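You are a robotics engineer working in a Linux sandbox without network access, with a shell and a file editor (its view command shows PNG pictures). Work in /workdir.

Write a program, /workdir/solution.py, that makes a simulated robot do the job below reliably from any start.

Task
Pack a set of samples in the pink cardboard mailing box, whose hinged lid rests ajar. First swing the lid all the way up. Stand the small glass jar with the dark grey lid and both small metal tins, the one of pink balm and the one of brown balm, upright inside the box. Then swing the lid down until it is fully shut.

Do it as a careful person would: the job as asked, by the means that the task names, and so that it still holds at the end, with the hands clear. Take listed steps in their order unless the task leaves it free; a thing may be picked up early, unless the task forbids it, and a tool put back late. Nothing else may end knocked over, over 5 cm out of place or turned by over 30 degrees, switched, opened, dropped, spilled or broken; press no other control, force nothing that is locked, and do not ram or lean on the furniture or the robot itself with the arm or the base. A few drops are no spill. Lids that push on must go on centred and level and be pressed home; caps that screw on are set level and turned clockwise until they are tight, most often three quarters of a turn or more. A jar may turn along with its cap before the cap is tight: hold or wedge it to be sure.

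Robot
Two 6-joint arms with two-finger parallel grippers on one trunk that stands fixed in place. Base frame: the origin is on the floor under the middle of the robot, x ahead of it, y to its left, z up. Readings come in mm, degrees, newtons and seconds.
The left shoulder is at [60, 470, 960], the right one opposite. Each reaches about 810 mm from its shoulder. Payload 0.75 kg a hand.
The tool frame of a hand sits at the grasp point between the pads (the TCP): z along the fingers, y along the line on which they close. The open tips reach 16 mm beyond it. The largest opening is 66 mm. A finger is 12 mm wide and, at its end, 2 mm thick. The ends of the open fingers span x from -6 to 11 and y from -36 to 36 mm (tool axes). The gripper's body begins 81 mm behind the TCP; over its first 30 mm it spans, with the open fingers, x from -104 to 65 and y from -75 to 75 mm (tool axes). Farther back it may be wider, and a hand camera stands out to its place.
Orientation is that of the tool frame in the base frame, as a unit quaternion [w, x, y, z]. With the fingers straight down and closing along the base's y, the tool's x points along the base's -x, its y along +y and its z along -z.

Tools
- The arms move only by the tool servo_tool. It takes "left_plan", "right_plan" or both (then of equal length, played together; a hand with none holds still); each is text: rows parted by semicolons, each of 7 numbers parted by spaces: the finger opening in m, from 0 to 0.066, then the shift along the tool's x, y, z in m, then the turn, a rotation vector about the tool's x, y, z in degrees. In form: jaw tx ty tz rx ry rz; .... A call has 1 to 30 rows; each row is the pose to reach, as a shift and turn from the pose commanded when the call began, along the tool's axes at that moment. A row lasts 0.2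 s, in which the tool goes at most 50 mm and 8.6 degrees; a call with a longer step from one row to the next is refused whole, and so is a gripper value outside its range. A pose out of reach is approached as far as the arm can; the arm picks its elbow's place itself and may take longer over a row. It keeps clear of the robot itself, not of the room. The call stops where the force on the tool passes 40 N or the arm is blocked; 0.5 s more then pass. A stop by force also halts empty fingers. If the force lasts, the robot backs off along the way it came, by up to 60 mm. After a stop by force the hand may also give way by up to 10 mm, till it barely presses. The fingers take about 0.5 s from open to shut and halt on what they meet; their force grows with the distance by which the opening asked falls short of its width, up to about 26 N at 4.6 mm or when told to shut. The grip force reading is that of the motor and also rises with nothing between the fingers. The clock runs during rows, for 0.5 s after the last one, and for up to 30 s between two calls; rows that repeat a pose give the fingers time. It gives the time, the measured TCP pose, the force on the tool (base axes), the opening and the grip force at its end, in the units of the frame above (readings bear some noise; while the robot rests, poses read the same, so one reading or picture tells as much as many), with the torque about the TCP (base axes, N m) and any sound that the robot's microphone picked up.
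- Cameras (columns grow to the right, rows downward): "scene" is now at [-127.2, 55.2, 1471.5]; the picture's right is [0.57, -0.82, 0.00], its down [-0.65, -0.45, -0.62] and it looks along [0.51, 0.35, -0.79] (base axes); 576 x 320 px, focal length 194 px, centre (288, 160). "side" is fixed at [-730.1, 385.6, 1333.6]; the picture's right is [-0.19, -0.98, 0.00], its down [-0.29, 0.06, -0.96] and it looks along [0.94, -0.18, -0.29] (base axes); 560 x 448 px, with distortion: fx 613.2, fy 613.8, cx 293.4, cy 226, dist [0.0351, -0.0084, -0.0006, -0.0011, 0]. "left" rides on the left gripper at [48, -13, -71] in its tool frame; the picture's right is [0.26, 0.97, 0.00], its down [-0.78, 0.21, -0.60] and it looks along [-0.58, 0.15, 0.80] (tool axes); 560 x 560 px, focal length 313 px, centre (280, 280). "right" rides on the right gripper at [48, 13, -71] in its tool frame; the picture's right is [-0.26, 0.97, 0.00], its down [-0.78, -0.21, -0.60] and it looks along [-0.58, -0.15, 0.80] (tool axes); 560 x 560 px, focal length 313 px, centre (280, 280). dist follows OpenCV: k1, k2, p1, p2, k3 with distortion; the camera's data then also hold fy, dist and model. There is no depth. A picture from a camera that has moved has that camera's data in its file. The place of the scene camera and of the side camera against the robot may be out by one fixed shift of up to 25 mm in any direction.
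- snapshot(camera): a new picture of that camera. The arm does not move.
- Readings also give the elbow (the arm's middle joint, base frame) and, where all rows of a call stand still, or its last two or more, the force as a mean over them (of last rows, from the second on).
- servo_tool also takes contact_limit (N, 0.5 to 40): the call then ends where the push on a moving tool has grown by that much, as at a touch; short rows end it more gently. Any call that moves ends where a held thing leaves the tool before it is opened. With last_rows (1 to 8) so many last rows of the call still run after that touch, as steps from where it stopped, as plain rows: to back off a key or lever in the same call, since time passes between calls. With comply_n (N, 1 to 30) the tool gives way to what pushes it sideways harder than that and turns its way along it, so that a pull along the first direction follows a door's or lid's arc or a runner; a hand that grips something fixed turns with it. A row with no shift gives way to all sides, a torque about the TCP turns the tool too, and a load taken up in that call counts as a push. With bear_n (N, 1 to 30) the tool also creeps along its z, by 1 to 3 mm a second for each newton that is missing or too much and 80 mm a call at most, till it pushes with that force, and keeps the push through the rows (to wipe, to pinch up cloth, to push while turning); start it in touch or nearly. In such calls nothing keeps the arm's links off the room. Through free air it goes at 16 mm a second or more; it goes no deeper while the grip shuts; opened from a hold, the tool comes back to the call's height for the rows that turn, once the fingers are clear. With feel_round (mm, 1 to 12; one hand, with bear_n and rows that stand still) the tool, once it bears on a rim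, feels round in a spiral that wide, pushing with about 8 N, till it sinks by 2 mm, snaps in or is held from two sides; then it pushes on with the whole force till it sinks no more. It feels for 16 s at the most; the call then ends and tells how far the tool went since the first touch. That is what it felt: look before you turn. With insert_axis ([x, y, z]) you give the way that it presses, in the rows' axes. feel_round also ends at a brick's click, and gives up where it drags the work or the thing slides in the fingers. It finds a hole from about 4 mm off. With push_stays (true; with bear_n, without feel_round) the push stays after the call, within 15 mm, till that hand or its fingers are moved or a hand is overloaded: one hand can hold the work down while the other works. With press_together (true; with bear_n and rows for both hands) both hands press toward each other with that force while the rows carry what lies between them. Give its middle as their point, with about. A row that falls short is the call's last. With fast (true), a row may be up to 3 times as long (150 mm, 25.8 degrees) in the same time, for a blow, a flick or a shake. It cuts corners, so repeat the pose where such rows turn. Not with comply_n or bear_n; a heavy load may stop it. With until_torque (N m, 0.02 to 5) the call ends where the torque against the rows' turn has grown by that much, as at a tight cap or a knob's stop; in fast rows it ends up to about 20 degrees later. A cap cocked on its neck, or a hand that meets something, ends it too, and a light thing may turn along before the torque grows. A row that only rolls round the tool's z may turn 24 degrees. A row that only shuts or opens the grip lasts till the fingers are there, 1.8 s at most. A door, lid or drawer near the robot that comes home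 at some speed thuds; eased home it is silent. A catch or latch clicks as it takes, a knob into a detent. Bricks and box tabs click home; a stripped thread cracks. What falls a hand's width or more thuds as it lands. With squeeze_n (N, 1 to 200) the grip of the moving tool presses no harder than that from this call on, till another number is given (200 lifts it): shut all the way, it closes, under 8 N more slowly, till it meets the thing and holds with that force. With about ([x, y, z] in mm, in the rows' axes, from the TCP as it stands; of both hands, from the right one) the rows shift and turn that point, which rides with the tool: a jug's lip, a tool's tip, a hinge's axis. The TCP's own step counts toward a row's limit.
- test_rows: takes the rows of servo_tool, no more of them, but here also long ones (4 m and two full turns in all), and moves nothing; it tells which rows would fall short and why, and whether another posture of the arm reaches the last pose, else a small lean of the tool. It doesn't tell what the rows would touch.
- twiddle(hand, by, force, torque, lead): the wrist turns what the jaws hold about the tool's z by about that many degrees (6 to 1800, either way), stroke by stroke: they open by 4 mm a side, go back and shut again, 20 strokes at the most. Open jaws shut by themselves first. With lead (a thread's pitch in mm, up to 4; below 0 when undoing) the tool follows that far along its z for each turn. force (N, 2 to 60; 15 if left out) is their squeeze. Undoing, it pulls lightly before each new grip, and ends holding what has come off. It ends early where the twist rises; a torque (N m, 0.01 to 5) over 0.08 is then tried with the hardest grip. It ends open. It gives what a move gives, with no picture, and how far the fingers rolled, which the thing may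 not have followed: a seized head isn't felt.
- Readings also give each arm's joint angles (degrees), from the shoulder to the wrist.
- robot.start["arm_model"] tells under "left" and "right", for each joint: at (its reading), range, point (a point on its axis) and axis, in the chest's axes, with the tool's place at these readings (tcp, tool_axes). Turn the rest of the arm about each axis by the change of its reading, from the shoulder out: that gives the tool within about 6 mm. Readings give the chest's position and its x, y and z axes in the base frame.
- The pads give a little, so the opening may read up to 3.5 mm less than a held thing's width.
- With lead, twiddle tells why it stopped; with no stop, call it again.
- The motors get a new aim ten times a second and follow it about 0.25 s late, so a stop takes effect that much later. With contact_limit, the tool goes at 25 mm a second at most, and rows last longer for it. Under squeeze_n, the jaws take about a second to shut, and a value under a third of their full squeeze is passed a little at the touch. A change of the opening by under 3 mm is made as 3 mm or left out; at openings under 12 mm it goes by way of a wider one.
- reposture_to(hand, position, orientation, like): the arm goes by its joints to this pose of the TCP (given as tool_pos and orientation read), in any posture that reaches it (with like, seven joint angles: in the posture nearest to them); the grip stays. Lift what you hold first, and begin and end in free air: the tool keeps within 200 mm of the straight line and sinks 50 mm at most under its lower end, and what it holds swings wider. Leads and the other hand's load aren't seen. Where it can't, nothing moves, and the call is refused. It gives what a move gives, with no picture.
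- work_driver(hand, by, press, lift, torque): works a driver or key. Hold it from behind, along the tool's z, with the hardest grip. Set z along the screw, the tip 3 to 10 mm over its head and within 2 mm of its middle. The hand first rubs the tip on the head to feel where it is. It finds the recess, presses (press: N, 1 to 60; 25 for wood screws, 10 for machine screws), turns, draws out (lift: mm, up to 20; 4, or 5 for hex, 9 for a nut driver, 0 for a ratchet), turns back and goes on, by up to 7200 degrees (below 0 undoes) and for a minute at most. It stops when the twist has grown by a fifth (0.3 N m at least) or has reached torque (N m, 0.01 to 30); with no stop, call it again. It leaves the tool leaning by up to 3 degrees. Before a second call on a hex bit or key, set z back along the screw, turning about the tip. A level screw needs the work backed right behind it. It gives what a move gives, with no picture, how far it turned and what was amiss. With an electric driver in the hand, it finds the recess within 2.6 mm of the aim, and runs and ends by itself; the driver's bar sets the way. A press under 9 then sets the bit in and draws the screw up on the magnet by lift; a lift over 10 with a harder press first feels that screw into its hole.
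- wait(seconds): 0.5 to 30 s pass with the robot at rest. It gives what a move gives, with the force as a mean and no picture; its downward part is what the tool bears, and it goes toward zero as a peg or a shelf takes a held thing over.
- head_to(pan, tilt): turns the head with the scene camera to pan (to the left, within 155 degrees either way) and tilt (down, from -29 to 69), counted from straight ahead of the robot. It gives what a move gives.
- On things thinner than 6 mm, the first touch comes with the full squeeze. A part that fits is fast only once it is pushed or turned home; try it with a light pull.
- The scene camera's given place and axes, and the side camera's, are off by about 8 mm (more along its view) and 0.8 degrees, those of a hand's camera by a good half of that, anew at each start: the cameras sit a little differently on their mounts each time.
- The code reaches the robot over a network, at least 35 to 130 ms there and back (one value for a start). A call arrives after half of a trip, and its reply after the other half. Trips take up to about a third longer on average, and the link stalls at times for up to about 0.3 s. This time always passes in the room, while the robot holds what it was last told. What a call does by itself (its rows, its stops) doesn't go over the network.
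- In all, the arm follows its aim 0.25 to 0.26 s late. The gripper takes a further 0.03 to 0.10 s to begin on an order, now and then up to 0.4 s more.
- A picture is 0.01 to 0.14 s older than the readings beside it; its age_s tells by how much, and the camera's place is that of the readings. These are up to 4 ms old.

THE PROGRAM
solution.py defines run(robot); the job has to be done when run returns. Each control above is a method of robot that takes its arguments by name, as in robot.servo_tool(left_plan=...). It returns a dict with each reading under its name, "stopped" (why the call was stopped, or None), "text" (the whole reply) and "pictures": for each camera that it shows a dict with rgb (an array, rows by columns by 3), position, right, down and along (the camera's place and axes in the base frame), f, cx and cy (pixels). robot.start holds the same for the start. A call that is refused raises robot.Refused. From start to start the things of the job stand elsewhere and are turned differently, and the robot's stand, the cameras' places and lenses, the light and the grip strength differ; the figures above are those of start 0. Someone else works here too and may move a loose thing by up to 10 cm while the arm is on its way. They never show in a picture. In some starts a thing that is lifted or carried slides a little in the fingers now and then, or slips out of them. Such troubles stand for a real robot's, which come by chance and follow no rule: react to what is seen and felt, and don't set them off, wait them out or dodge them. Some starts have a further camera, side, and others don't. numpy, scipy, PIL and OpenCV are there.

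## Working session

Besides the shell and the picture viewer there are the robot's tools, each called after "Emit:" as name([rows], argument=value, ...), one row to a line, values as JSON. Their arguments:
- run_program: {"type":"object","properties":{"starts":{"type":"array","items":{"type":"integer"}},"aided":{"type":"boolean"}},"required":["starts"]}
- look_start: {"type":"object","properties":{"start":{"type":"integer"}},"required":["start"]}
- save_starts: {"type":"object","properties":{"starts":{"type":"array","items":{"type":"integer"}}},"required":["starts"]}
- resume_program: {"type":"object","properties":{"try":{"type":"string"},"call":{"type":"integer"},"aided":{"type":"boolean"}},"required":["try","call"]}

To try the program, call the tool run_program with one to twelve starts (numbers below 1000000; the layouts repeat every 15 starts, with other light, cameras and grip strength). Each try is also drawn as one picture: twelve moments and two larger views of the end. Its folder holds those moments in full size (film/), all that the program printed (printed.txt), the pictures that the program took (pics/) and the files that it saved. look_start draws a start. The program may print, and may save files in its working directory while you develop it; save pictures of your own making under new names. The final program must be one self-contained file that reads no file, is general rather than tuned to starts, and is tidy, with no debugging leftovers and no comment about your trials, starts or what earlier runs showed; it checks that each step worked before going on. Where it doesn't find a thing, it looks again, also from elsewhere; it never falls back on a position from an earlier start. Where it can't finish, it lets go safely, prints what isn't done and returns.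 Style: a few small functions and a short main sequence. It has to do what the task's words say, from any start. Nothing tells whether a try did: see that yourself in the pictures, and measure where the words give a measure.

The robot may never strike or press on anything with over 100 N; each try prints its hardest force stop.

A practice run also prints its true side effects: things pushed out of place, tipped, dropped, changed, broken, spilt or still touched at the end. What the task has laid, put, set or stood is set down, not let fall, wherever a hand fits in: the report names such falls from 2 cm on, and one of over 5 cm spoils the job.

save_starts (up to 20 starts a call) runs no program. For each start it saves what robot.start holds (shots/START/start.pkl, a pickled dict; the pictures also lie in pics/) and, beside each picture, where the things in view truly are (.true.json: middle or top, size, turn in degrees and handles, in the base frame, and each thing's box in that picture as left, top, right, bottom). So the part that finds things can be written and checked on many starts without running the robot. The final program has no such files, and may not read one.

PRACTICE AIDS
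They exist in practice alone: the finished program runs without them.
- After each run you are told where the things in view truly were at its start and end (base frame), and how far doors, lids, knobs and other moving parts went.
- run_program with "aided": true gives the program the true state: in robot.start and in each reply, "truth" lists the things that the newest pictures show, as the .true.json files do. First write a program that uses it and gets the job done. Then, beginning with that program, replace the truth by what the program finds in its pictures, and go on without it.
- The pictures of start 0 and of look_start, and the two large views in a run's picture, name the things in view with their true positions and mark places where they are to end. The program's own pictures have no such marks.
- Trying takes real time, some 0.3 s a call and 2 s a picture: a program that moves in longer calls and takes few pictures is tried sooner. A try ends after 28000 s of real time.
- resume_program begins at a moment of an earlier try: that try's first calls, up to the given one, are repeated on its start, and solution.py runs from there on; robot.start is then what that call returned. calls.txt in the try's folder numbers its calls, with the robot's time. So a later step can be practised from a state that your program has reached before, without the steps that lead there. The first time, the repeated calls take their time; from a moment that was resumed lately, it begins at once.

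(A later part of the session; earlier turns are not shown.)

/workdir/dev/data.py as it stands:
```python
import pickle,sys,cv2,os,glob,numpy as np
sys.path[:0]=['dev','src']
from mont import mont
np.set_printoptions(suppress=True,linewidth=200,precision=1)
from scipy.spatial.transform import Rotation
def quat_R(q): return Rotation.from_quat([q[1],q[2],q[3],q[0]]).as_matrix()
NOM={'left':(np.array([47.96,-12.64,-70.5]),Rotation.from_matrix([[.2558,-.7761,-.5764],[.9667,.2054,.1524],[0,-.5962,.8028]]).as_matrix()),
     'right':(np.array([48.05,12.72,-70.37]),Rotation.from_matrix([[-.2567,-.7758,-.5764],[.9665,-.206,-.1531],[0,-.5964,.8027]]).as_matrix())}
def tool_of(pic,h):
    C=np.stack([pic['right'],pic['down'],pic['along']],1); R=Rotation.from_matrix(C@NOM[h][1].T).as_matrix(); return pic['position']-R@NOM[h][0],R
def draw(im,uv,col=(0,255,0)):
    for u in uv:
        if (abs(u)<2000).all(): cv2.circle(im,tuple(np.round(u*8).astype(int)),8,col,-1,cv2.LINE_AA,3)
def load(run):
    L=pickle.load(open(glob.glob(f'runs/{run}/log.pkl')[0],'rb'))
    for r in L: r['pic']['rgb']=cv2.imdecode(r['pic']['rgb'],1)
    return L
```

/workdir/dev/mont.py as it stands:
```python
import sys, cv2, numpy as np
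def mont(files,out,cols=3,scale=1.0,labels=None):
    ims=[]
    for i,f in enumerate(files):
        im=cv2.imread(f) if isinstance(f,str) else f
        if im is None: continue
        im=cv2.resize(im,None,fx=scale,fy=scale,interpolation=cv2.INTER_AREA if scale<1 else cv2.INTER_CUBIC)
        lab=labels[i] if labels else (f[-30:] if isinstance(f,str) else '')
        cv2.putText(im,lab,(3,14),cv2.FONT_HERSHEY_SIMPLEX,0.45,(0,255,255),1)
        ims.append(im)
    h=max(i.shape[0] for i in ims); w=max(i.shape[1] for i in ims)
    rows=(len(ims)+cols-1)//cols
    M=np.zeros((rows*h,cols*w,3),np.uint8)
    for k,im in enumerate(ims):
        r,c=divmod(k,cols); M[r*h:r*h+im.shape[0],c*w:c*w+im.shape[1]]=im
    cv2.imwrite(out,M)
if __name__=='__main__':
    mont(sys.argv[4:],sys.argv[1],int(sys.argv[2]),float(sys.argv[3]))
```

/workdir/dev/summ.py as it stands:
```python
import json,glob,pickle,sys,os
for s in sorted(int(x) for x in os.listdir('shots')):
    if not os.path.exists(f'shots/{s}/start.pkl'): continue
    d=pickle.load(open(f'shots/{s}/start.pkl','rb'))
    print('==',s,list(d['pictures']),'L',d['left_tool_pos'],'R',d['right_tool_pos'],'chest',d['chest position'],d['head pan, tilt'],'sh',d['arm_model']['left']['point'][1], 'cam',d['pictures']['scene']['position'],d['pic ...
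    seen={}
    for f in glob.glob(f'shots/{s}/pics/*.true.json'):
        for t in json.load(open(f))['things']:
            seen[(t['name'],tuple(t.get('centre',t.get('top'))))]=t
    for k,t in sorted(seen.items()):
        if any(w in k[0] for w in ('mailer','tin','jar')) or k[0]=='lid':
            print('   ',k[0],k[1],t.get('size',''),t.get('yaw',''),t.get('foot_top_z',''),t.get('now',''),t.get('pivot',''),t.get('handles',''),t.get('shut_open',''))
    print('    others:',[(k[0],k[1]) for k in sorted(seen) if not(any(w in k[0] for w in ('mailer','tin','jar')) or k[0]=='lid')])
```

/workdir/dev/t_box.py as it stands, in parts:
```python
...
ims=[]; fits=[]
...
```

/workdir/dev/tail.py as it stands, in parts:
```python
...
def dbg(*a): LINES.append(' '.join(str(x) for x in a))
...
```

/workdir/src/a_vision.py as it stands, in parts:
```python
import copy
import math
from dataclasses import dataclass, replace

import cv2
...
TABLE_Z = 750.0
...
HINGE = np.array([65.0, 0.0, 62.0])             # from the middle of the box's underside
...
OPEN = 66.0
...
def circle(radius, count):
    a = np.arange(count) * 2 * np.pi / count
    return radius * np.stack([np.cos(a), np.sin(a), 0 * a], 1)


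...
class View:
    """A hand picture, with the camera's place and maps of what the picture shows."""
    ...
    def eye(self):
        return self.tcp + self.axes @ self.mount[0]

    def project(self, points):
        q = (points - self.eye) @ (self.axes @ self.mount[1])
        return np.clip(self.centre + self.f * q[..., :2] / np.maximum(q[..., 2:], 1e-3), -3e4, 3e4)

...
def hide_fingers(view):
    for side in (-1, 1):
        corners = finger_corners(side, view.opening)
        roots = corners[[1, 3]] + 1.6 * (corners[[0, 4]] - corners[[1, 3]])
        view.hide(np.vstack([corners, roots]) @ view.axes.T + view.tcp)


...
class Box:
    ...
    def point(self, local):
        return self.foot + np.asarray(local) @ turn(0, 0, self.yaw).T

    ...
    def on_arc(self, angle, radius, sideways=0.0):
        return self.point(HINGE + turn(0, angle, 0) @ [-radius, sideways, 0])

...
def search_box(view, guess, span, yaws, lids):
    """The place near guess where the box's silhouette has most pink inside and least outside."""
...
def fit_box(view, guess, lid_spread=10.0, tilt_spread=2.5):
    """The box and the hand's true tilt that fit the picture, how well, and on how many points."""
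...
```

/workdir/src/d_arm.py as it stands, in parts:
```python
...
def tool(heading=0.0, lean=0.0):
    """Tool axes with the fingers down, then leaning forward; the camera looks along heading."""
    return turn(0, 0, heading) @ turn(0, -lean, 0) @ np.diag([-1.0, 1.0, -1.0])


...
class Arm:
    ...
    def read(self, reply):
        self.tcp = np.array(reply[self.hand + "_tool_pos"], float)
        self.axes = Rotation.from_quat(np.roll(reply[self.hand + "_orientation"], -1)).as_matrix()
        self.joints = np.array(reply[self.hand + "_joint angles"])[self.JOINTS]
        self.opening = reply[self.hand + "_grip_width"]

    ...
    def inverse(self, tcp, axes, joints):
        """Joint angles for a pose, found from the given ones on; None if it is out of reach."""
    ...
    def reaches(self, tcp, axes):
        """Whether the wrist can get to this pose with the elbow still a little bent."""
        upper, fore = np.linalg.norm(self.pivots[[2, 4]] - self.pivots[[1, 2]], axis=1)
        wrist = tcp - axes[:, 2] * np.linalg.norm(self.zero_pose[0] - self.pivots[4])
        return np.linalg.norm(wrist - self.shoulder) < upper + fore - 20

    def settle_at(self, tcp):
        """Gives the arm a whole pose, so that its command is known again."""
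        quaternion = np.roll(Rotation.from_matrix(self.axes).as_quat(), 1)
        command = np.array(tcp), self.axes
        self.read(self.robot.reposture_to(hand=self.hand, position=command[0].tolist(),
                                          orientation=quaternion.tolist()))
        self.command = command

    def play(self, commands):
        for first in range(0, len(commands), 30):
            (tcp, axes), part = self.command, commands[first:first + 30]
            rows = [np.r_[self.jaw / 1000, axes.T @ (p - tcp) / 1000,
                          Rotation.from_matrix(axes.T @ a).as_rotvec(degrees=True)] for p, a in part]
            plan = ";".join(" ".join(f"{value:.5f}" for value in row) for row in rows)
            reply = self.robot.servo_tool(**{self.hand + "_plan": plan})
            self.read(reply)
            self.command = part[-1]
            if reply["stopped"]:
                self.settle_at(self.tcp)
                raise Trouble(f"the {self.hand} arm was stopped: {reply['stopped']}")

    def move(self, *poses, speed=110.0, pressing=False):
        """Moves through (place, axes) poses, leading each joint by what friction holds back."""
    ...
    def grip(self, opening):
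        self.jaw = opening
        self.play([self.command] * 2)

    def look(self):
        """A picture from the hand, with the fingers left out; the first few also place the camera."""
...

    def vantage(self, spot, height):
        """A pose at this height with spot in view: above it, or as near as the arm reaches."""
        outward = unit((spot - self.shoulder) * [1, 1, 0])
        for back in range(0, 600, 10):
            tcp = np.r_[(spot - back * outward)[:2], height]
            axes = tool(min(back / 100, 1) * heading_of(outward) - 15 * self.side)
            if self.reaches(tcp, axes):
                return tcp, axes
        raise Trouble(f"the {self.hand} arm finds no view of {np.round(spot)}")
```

View /workdir/start0/pics/000_scene.png

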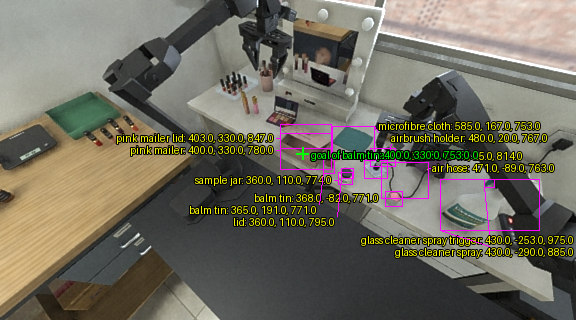

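View /workdir/start0/pics/000_side.png

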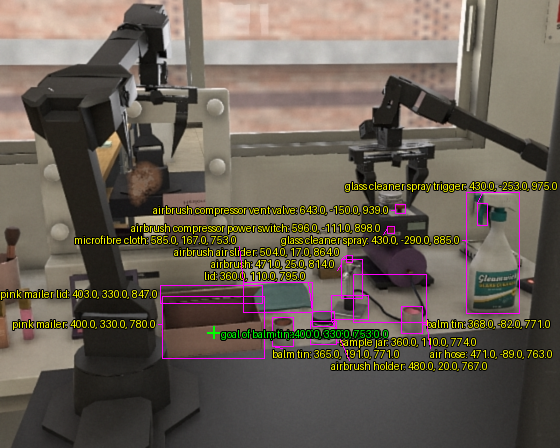

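```bash
cd /workdir; cat > dev/show.py <<'E'
from data import *
L=load(sys.argv[1]); idx=[int(a) for a in sys.argv[4:]] or range(len(L))
mont([cv2.cvtColor(L[i]['pic']['rgb'],cv2.COLOR_RGB2BGR) for i in idx],'dev/m1.png',int(sys.argv[2]),float(sys.argv[3]),['%d %s %s'%(i,L[i]['hand'][0],L[i]['tcp'].round()) for i in idx])
E
python dev/show.py 006_start9 4 0.7 0 2 4 6 7 9 11 12 13 14 16 18; python dev/summ.py 2>/dev/null | head -40
```

```text
== 0 ['scene', 'right', 'left', 'side'] L [290.8, 417.1, 1158.8] R [289.9, 4.0, 1048.6] chest [0.1, 0.0, 959.9] [34.7, 52.0] sh [60.0, 470.0, 0.0] cam [-127.2   55.2 1471.5] 193.5 312.9
    balm tin (365.0, 191.0, 771.0) [42.0, 42.0, 42.0] -1.0 [750.0, 792.0]    
    balm tin (368.0, -82.0, 771.0) [42.0, 42.0, 42.0] 149.0 [750.0, 792.0]    
    lid (360.0, 110.0, 795.0) [44.0, 44.0, 12.0] -90.0 [789.0, 801.0]    
    pink mailer (400.0, 330.0, 780.0) [190.0, 130.0, 60.0] -90.0 [750.0, 810.0]    
    pink mailer inside (400.0, 330.0, 753.0) [178.0, 118.0] -90.0     
    pink mailer lid (403.0, 330.0, 847.0)    29.3 [465.0, 330.0, 812.0] [[345.0, 330.0, 879.0]] [0.0, 130.0]
    sample jar (360.0, 110.0, 774.0) [52.0, 52.0, 48.0] -90.0 [750.0, 798.0]    
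    others: [('air hose', (471.0, -89.0, 763.0)), ('airbrush', (471.0, 25.0, 814.0)), ('airbrush air slider', (504.0, 17.0, 864.0)), ('airbrush compressor power switch', (596.0, -111.0, 898.0)), ('airbrush compressor vent valve', (643.0, -150.0, 939.0)), ('airbrush holder', (480.0, 20.0, 767.0)), ('glass cleaner spray', (430.0, -290.0, 885.0)), ('glass cleaner spray trigger', (430.0, -253.0, 975.0)), ('microfibre cloth', (585.0, 167.0, 753.0))]
== 1 ['scene', 'right', 'left', 'side'] L [364.3, 477.6, 1100.4] R [396.0, -469.3, 1036.9] chest [-0.0, -0.1, 959.9] [31.5, 43.6] sh [60.0, 470.0, 0.0] cam [-114.9   56.5 1486.5] 243.6 312.9
    balm tin (411.0, 35.0, 771.0) [42.0, 42.0, 42.0] 174.0 [750.0, 792.0]    
    balm tin (489.0, 123.0, 771.0) [42.0, 42.0, 42.0] -85.0 [750.0, 792.0]    
    pink mailer (450.0, 330.0, 780.0) [190.0, 130.0, 60.0] -90.0 [750.0, 810.0]    
    pink mailer inside (450.0, 330.0, 753.0) [178.0, 118.0] -90.0     
    pink mailer lid (453.0, 330.0, 847.0)    29.3 [515.0, 330.0, 812.0] [[395.0, 330.0, 879.0]] [0.0, 130.0]
    sample jar (410.0, 110.0, 774.0) [52.0, 52.0, 48.0] -90.0 [750.0, 798.0]    
    others: [('airbrush compressor vent valve', (693.0, -150.0, 939.0)), ('card reader', (530.0, -460.0, 761.0)), ('eye shadow palette', (550.0, 540.0, 756.0)), ('eye shadow palette lid', (606.0, 546.0, 805.0)), ('glass cleaner spray', (480.0, -290.0, 885.0)), ('glass cleaner spray trigger', (480.0, -253.0, 975.0)), ('lip gloss', (500.0, 730.0, 802.0)), ('lip gloss', (530.0, 690.0, 802.0)), ('lip gloss', (530.0, 770.0, 802.0))]
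== 2 ['scene', 'right', 'left', 'side'] L [283.3, 439.2, 1159.6] R [289.7, 6.7, 1050.1] chest [-0.1, -0.1, 960.0] [19.6, 55.5] sh [60.0, 470.0, 0.0] cam [-120.6   30.7 1465.7] 237.0 312.9
    balm tin (392.0, -5.0, 771.0) [42.0, 42.0, 42.0] 64.0 [750.0, 792.0]    
    balm tin (427.0, 170.0, 771.0) [42.0, 42.0, 42.0] 92.0 [750.0, 792.0]    
    lid (410.0, 110.0, 795.0) [44.0, 44.0, 12.0] -90.0 [789.0, 801.0]    
    pink mailer (450.0, 330.0, 780.0) [190.0, 130.0, 60.0] -90.0 [750.0, 810.0]    
    pink mailer inside (450.0, 330.0, 753.0) [178.0, 118.0] -90.0     
    pink mailer lid (453.0, 330.0, 847.0)    29.3 [515.0, 330.0, 812.0] [[395.0, 330.0, 879.0]] [0.0, 130.0]
    sample jar (410.0, 110.0, 774.0) [52.0, 52.0, 48.0] -90.0 [750.0, 798.0]    
    others: [('air hose', (521.0, -89.0, 763.0)), ('airbrush', (521.0, 25.0, 814.0)), ('airbrush air slider', (554.0, 17.0, 864.0)), ('airbrush compressor power switch', (646.0, -111.0, 898.0)), ('airbrush holder', (530.0, 20.0, 767.0)), ('glass cleaner spray', (480.0, -290.0, 885.0)), ('glass cleaner spray trigger', (480.0, -253.0, 975.0))]
== 3 ['scene', 'right', 'left', 'side'] L [317.6, 475.4, 1110.0] R [396.2, -470.2, 1036.8] chest [-0.0, 0.1, 959.9] [24.2, 58.1] sh [60.0, 470.0, 0.0] cam [-127.1   35.8 1461.7] 203.8 312.9
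    balm tin (303.0, -160.0, 771.0) [42.0, 42.0, 42.0] -17.0 [750.0, 792.0]    
    balm tin (310.0, 182.0, 771.0) [42.0, 42.0, 42.0] 83.0 [750.0, 792.0]    
    pink mailer (350.0, 330.0, 780.0) [190.0, 130.0, 60.0] -90.0 [750.0, 810.0]    
    pink mailer inside (350.0, 330.0, 753.0) [178.0, 118.0] -90.0     
    pink mailer lid (353.0, 330.0, 847.0)    29.3 [415.0, 330.0, 812.0] [[295.0, 330.0, 879.0]] [0.0, 130.0]
    sample jar (310.0, 110.0, 774.0) [52.0, 52.0, 48.0] -90.0 [750.0, 798.0]    
    others: [('airbrush compressor power switch', (546.0, -111.0, 898.0)), ('airbrush compressor vent valve', (593.0, -150.0, 939.0)), ('card reader', (430.0, -460.0, 761.0)), ('card reader charger', (680.0, -450.0, 768.0)), ('eye shadow palette', (450.0, 540.0, 756.0)), ('eye shadow palette lid', (506.0, 546.0, 805.0)), ('glass cleaner spray', (380.0, -290.0, 885.0)), ('glass cleaner spray trigger', (380.0, -253.0, 975.0)), ('lip gloss', (400.0, 730.0, 802.0)), ('lip gloss', (430.0, 690.0, 802.0))]
== 4 ['scene', 'right', 'left', 'side'] L [303.8, 425.5, 1116.8] R [395.7, -470.7, 1037.2] chest [0.0, -0.0, 959.9] [17.6, 45.2] sh [60.0, 470.0, 0.0] cam [-105.8   32.2 1483.5] 236.0 312.9
    balm tin (292.0, 231.0, 771.0) [42.0, 42.0, 42.0] 128.0 [750.0, 792.0]    
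    balm tin (310.0, 20.0, 771.0) [42.0, 42.0, 42.0] -90.0 [750.0, 792.0]    
    lid (310.0, 160.0, 795.0) [44.0, 44.0, 12.0] -90.0 [789.0, 801.0]    
    pink mailer (350.0, 380.0, 780.0) [190.0, 130.0, 60.0] -90.0 [750.0, 810.0]    
    pink mailer inside (350.0, 380.0, 753.0) [178.0, 118.0] -90.0     
```

View /workdir/dev/m1.png

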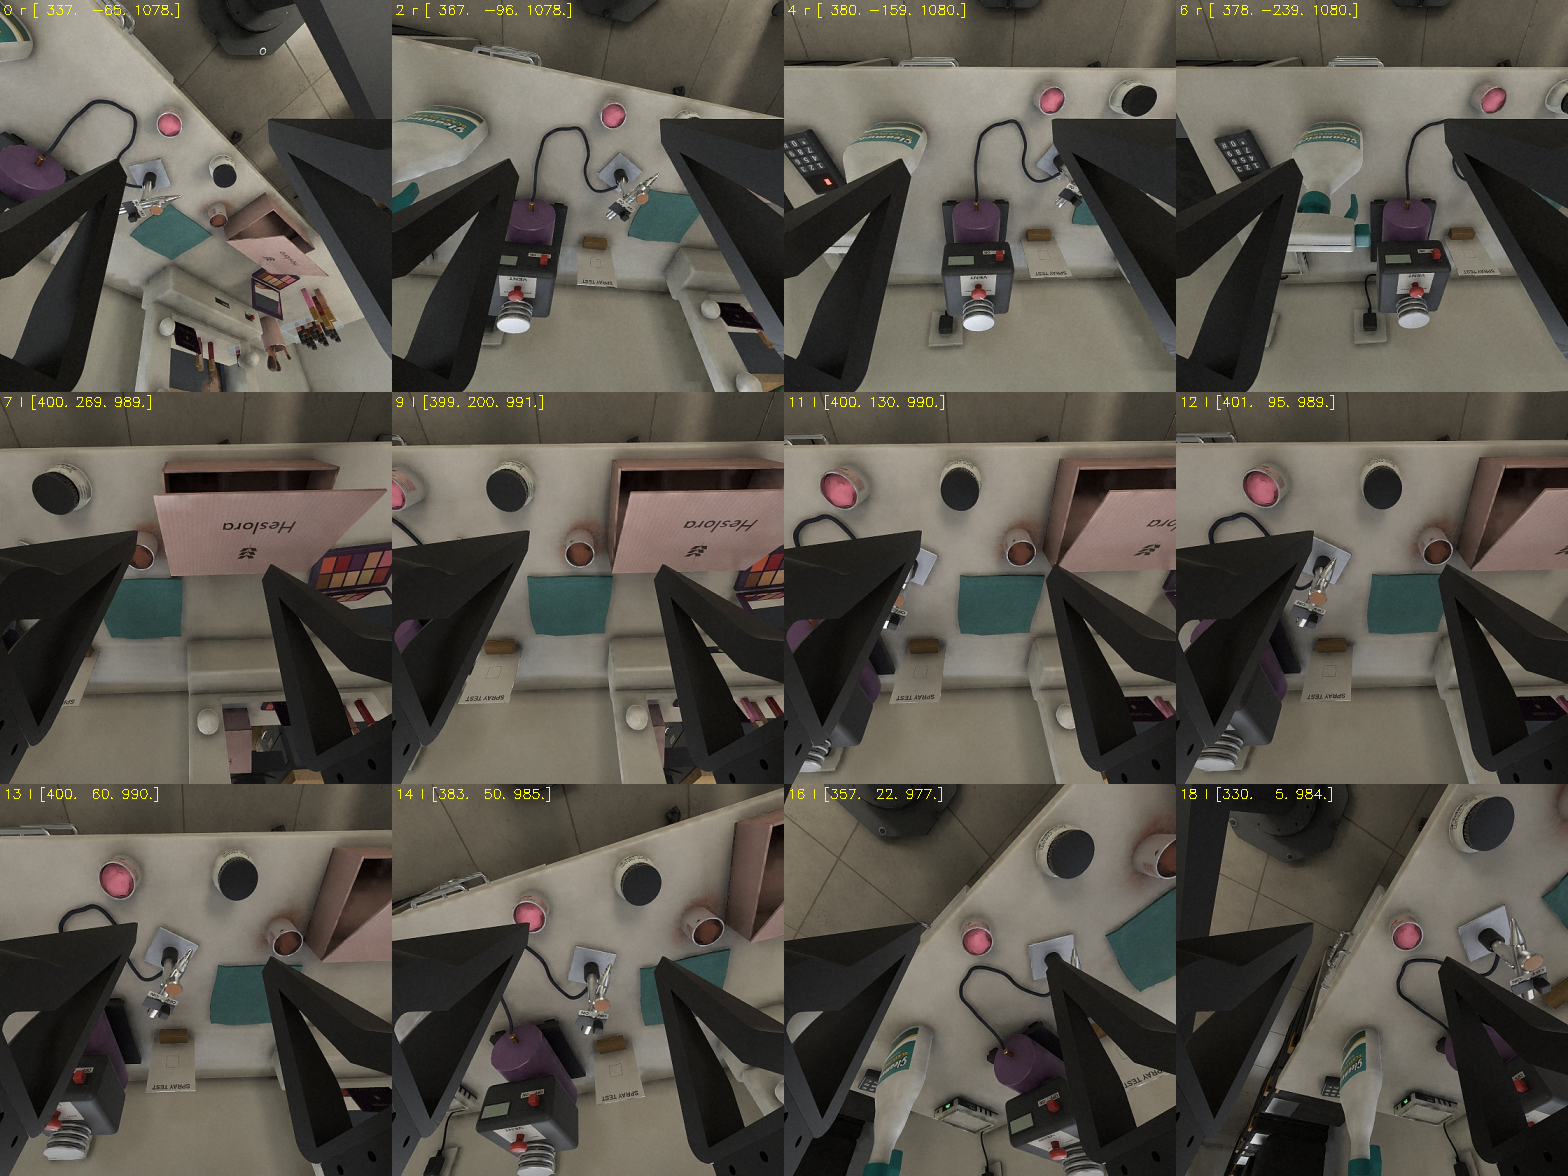

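```bash
cd /workdir; cat dev/t_box.py; cat > dev/t_st.py <<'E'
from data import *
import time
exec(open('src/a_vision.py').read()+open('src/b_items.py').read())
def views_of(run):
    L=load(run); V=[]
    for r in L:
        m=[q['mount'] for q in L if q['hand']==r['hand']][-1]
        v=View(r['pic'],r['tcp'],r['axes'],m,r['opening']); hide_fingers(v); V.append(v)
    return L,V
def on_plane(view,uv,z):
    rays=view.rays(uv); return view.eye+rays*((z-view.eye[2])/np.minimum(rays[...,2],-1e-3))[...,None]
def sweep(view,others):
    size=view.light.shape[::-1]
    def detail(v): return v.light-cv2.GaussianBlur(v.light,(0,0),5)
    own=detail(view); corners=np.float32([[200,100],[360,100],[360,260],[200,260]])
    heights=view.eye[2]-1/np.linspace(1/(view.eye[2]-TABLE_Z+25),1/110,100)
    D=[np.dstack([detail(o),o.clear]) for o in others]
    sc=[]
    bl=lambda a:cv2.blur(a,(11,11))
    oo=bl(own*own)
    for z in heights:
        tot=0;cnt=0
        for o,d in zip(others,D):
            H=cv2.getPerspectiveTransform(np.float32(o.project(on_plane(view,corners,z))),corners)
            w=cv2.warpPerspective(d,H,size)
            ok=bl(w[...,1]*view.clear)>0.99
            tot=tot+ok*2*bl(own*w[...,0])/(oo+bl(w[...,0]**2)+0.002)
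        sc.append((tot/len(others))[::3,::3])
    sc=np.array(sc); best=sc.argmax(0); top=sc.max(0)
    far=np.abs(np.arange(len(heights))[:,None,None]-best)>6
    second=(sc*far).max(0)
    uv=np.dstack(np.meshgrid(np.arange(0,size[0],3),np.arange(0,size[1],3)))
    good=(top>0.65)&(top-second>0.15)&(view.rays(uv)[...,2]<-0.5)
    return on_plane(view,uv[good],heights[best[good]]),uv[good]
if __name__=='__main__':
    L,V=views_of('006_start9'); ims=[]; allp=[]
    for i in (8,10,12,13,15,17):
        t=time.time(); P,uv=sweep(V[i],[V[i-1],V[i+1]]); print(i,len(P),time.time()-t)
        im=cv2.cvtColor(L[i]['pic']['rgb'],cv2.COLOR_RGB2BGR).copy()
        col=cv2.applyColorMap(np.clip((P[:,2]-730)/200*255,0,255).astype(np.uint8)[:,None],cv2.COLORMAP_JET)[:,0]
        for u,c in zip(uv,col): cv2.circle(im,tuple(int(a) for a in u),1,tuple(int(a) for a in c),-1)
        ims.append(im); allp.append(P)
    mont(ims,'dev/m1.png',3,1.0)
E
python dev/t_st.py
```

```text
from data import *
import a_vision as V, time
from a_vision import *
ims=[]; fits=[]
for run in ('002_start1','005_start3','005_start5','004_start1'):
    L=pickle.load(open(f'runs/{run}/log.pkl','rb')); mount=None
    for i,r in enumerate(L):
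        if 'left' not in r['pictures']: continue
        pic=r['pictures']['left']; p,R=tool_of(pic,'left'); w=r['rep']['left_grip_width'] if 'rep' in r else 66
        T={t['name']:t for t in r['truth']}
        if 'pink mailer' not in T or 'pink mailer lid' not in T or p[1]<200 or p[2]<950: continue
        if mount is None:
            t=time.time(); mount,q=fit_mount(View(pic,p,R,NOM['left'],w)); print('mount',mount[0]-NOM['left'][0],q,time.time()-t)
        v=View(pic,p,R,mount,w); hide_fingers(v)
        true=Box(np.array(T['pink mailer']['centre'])-[0,0,30],0,T['pink mailer lid']['now'])
        t=time.time(); g=search_box(v,replace(true,foot=true.foot+[30,-40,0]),100,range(-30,31,10),[true.lid]); g=search_box(v,g,24,g.yaw+np.arange(-6,7,3),[g.lid])
        b,tilt,q,n=fit_box(v,g)
        print(run,i,p,'coarse',g.foot-true.foot,g.yaw,'fine',b.foot-true.foot,'yaw %.1f lid %.1f/%.1f'%(b.yaw,b.lid,true.lid),'tilt',Rotation.from_matrix(tilt).as_rotvec(degrees=True)[:2],'q %.2f'%q,n,'%.1fs'%(time.time()-t))
        im=pic['rgb'][...,::-1].copy(); im[v.clear==0]//=2; uv,_,sh=b.outline(v.changed(axes=tilt@R)); draw(im,uv[sh]); ims.append(im[:420]); fits.append((v,b,tilt,true))
mont(ims[::2]+ims[-1:],'dev/m1.png',3,1)
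pickle.dump(fits,open('dev/fits.pkl','wb'))
8 1615 0.9011378288269043
10 2147 0.6804001331329346
12 2539 0.6373162269592285
13 2745 0.666140079498291
15 998 0.694493293762207
17 844 0.6960911750793457
```

View /workdir/dev/m1.png

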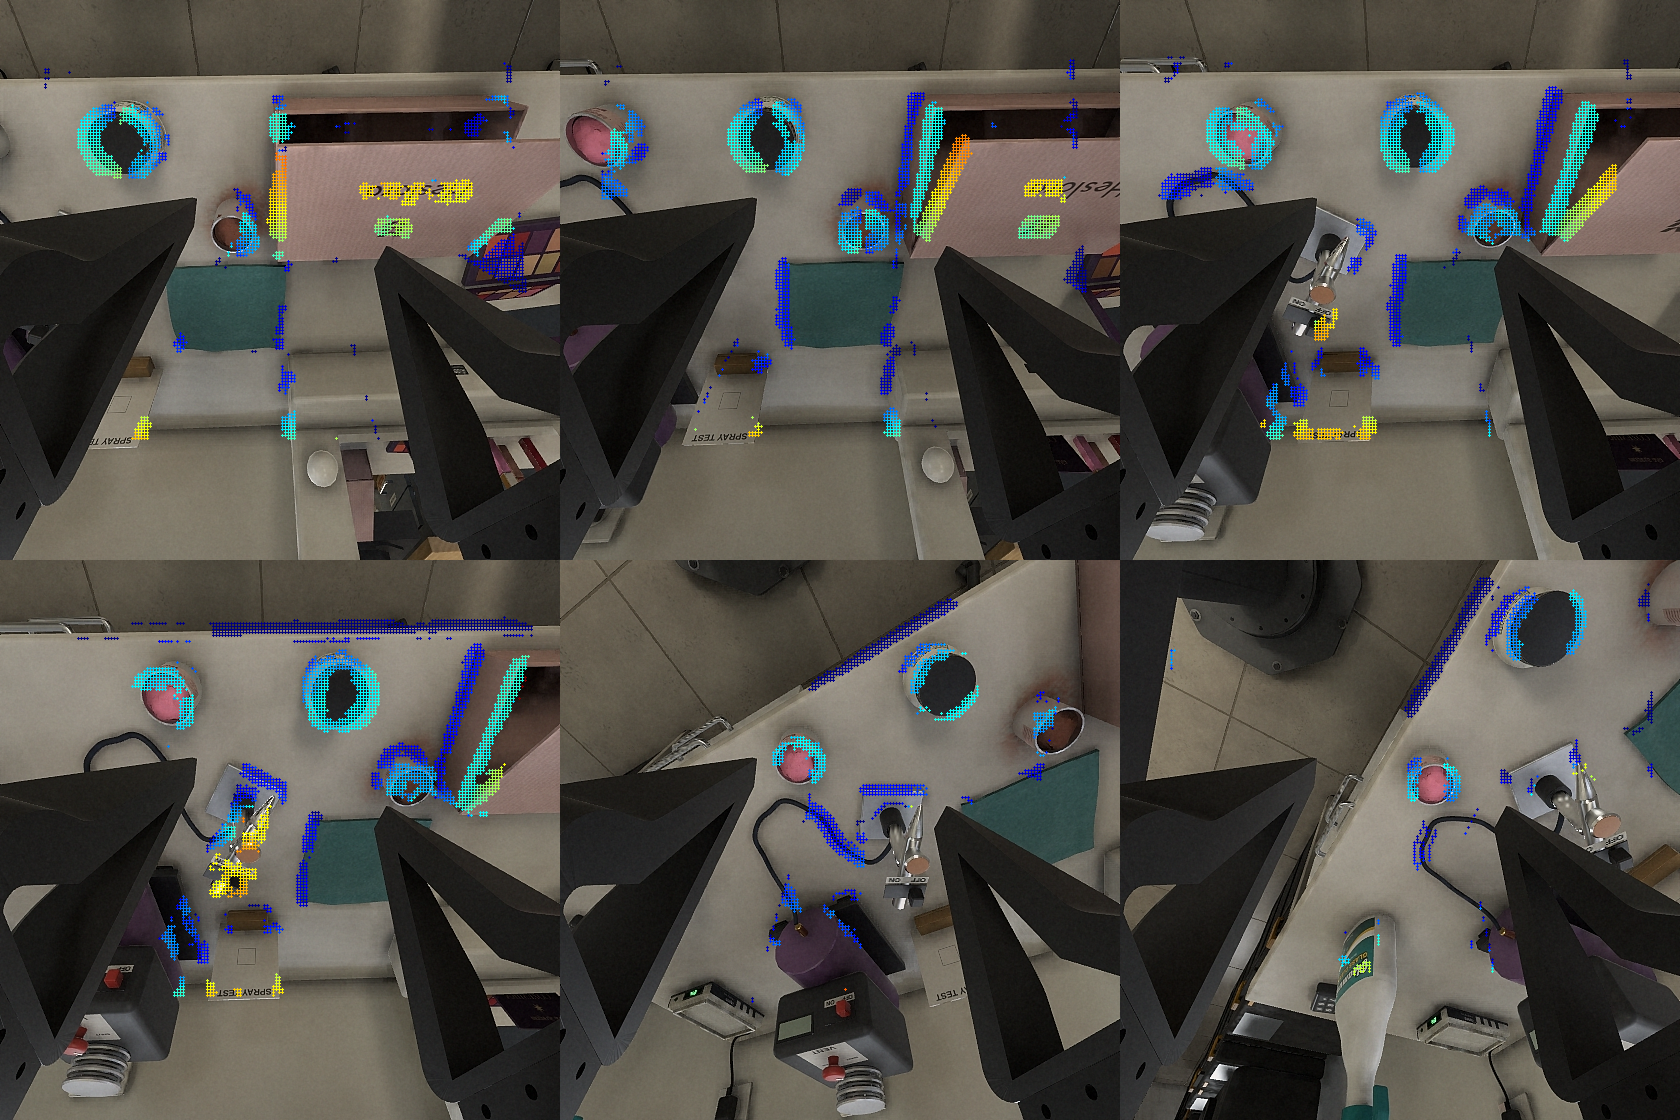

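```bash
cd /workdir; cat > dev/t_reach.py <<'E'
from data import *
import json
exec(open('src/a_vision.py').read()+open('src/b_items.py').read()+open('src/d_arm.py').read())
class R: pass
r=R(); r.start=pickle.load(open('shots/0/start.pkl','rb'))
A=Arm(r,'left'); print(A.limits, np.linalg.norm(A.pivots[[2,4]]-A.pivots[[1,2]],axis=1), np.linalg.norm(A.zero_pose[0]-A.pivots[4]), A.shoulder, A.pivots)
for lean in (0,10,15,20,30,45,55):
    d=max(d for d in range(300,900,5) if A.reaches(A.shoulder*[1,1,0]+[d,0,777],tool(0,lean))); d2=max(d for d in range(300,900,5) if A.reaches(A.shoulder*[1,1,0]+[d,0,890],tool(0,lean))); print(lean,d,d2)
for p in ([400,330,800],[360,110,800]):
    j=A.joints; ok=[]
    for sg in (1,-1):
        j=A.joints
        for h in range(0,181,10):
            j=A.inverse(np.array(p,float),tool(sg*h,0),j)
            if j is None: break
            ok.append(sg*h)
    print(p,min(ok),max(ok))
for s in range(15):
    if s==10: continue
    T={}
    for f in glob.glob(f'shots/{s}/pics/*.true.json'):
        d=json.load(open(f)); d=d if isinstance(d,list) else d.get('things',d)
        for t in d: T[(t['name'],tuple(t.get('centre',())))]=t
    b=[np.array(k[1]) for k in T if k[0]=='pink mailer'][0]
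    print(s,b[:2],[(k[0][:4],tuple((np.array(k[1])-b+[400,330,0])[:2].astype(int).tolist()),int(np.linalg.norm(np.array(k[1])[:2]-[60,470]))) for k in sorted(T) if k[0] in('balm tin','sample jar','airbrush')])
E
python dev/t_reach.py
```

```text
[[-175.  175.]
 [-104.   70.]
 [   2.  178.]
 [-175.  175.]
 [-105.  126.]
 [-175.  175.]] [305.9 300. ] 199.80580572145539 [ 60.1 470.  959.9] [[  60.1  470.   911.9]
 [  60.1  470.   959.9]
 [  15.3  480.3 1262.3]
 [ 199.9  438.  1326.5]
 [ 292.2  416.8 1358.7]
 [ 291.4  417.1 1253.9]]
0 585 570
10 620 605
15 635 620
20 650 640
30 685 675
45 725 720
55 745 745
[400, 330, 800] -180 150
[360, 110, 800] -180 120
0 [400. 330.] [('airb', (471, 25), 605), ('balm', (365, 191), 413), ('balm', (368, -82), 632), ('samp', (360, 110), 468)]
1 [450. 330.] [('balm', (361, 35), 558), ('balm', (439, 123), 551), ('samp', (360, 110), 502)]
2 [450. 330.] [('airb', (471, 25), 640), ('balm', (342, -5), 579), ('balm', (377, 170), 474), ('samp', (360, 110), 502)]
3 [350. 330.] [('balm', (353, -160), 675), ('balm', (360, 182), 381), ('samp', (360, 110), 438)]
4 [350. 380.] [('balm', (342, 181), 333), ('balm', (360, -30), 514), ('samp', (360, 110), 398)]
5 [400. 330.] [('balm', (346, -13), 561), ('balm', (469, 188), 496), ('samp', (360, 110), 468)]
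6 [400. 330.] [('balm', (356, -103), 644), ('balm', (448, 192), 477), ('samp', (360, 110), 468)]
7 [400. 330.] [('airb', (471, 25), 605), ('balm', (369, -122), 667), ('balm', (471, 109), 547), ('samp', (360, 110), 468)]
8 [400. 330.] [('balm', (367, -54), 607), ('balm', (442, 151), 497), ('samp', (360, 110), 468)]
9 [450. 330.] [('balm', (360, -30), 610), ('balm', (447, 191), 518), ('samp', (360, 110), 502)]
11 [400. 330.] [('balm', (379, 46), 530), ('balm', (442, 183), 477), ('samp', (360, 110), 468)]
12 [400. 330.] [('airb', (471, 25), 605), ('balm', (342, 4), 544), ('balm', (470, 191), 495), ('samp', (360, 110), 468)]
13 [400. 330.] [('balm', (359, 33), 529), ('balm', (403, 174), 453), ('samp', (360, 110), 468)]
14 [400. 330.] [('balm', (345, -59), 600), ('balm', (471, 120), 539), ('samp', (360, 110), 468)]
```

```bash
cd /workdir; python - <<'E'
import re
s=open('src/d_arm.py').read()
old=s[s.index("    def settle_at("):s.index("    def play(")]
new='''    def settle(self):
        """Commands the arm to where it is, so that later rows start from a known pose."""
        self.command = self.tcp, self.axes
        quaternion = np.roll(Rotation.from_matrix(self.axes).as_quat(), 1)
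        with suppress(self.robot.Refused):
            self.read(self.robot.reposture_to(hand=self.hand, position=self.tcp.tolist(),
                                              orientation=quaternion.tolist()))

'''
s=s.replace(old,new).replace("self.settle_at(self.tcp)","self.settle()")
s=s[:s.index("    def vantage(")].rstrip()+"\n"
open('src/d_arm.py','w').write(s)
s=open('src/a_vision.py').read()
s=s.replace("import math\n","import math\nfrom contextlib import suppress\n")
open('src/a_vision.py','w').write(s)
E
cat > src/e_exp.py <<'E'


def fingertip(point, axes):
    return point - 16 * axes[:, 2], axes


def open_lid(arm, box):
    axes = tool(box.yaw, 45)
    arm.move(fingertip(box.point(HINGE + [-190, 20, 150]), axes))
    arm.move(fingertip(box.on_arc(15, 175, 20), axes))
    arm.look()
    arm.grip(0)
    arm.move(fingertip(box.on_arc(15, 120, 20), axes), speed=50)
    arm.move(*(fingertip(box.on_arc(a, 120, 20), axes) for a in range(20, 136, 5)), speed=60, pressing=True)
    arm.jaw = OPEN
    arm.move(fingertip(box.on_arc(110, 120, 20), axes), fingertip(box.on_arc(90, 180, 20), axes))


def run(robot):
    L,R=Arm(robot,'left'),Arm(robot,'right')
    R.move((np.array([280,R.tcp[1]-60,1080.]),R.axes),(np.array([280,-470,1090.]),tool()))
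    L.settle(); L.look()
    b=np.array([t for t in robot.start['truth'] if t['name']=='pink mailer'][0]['centre'])
    box=Box(b-[0,0,30],0,29)
    for d,h in (([-90,0,270],(-15,0)),([-30,60,290],(-75,20)),([-30,110,270],(-75,20))):
        L.move((box.point(d),tool(*h))); v=L.look()
        f,tilt,q,n=fit_box(v,search_box(v,box,40,[0],[29])); dbg('fit',f.foot-box.foot,f.yaw,f.lid,Rotation.from_matrix(tilt).as_rotvec(degrees=True),q,n)
        if h[0]==-15: m=f
    open_lid(L,m)
    L.move((box.point([-90,0,270]),tool(-15,0))); L.look()
    for k in range(30):
        p=box.point([-10+10*(-1)**k,140-40*k,250])
        if not L.reaches(p,tool(-75,20)): break
        L.move((p,tool(-75,20))); L.look()
E
cat > build.sh <<'E'
#!/bin/sh
# build.sh [dev]
cat src/a_vision.py src/b_items.py $(ls src/c_*.py 2>/dev/null) src/d_arm.py src/e_*.py > solution.py
[ "$1" = dev ] && cat dev/tail.py >> solution.py
python -m py_compile solution.py; wc -l solution.py
E
chmod +x build.sh; ./build.sh dev
```

```text
507 solution.py
```

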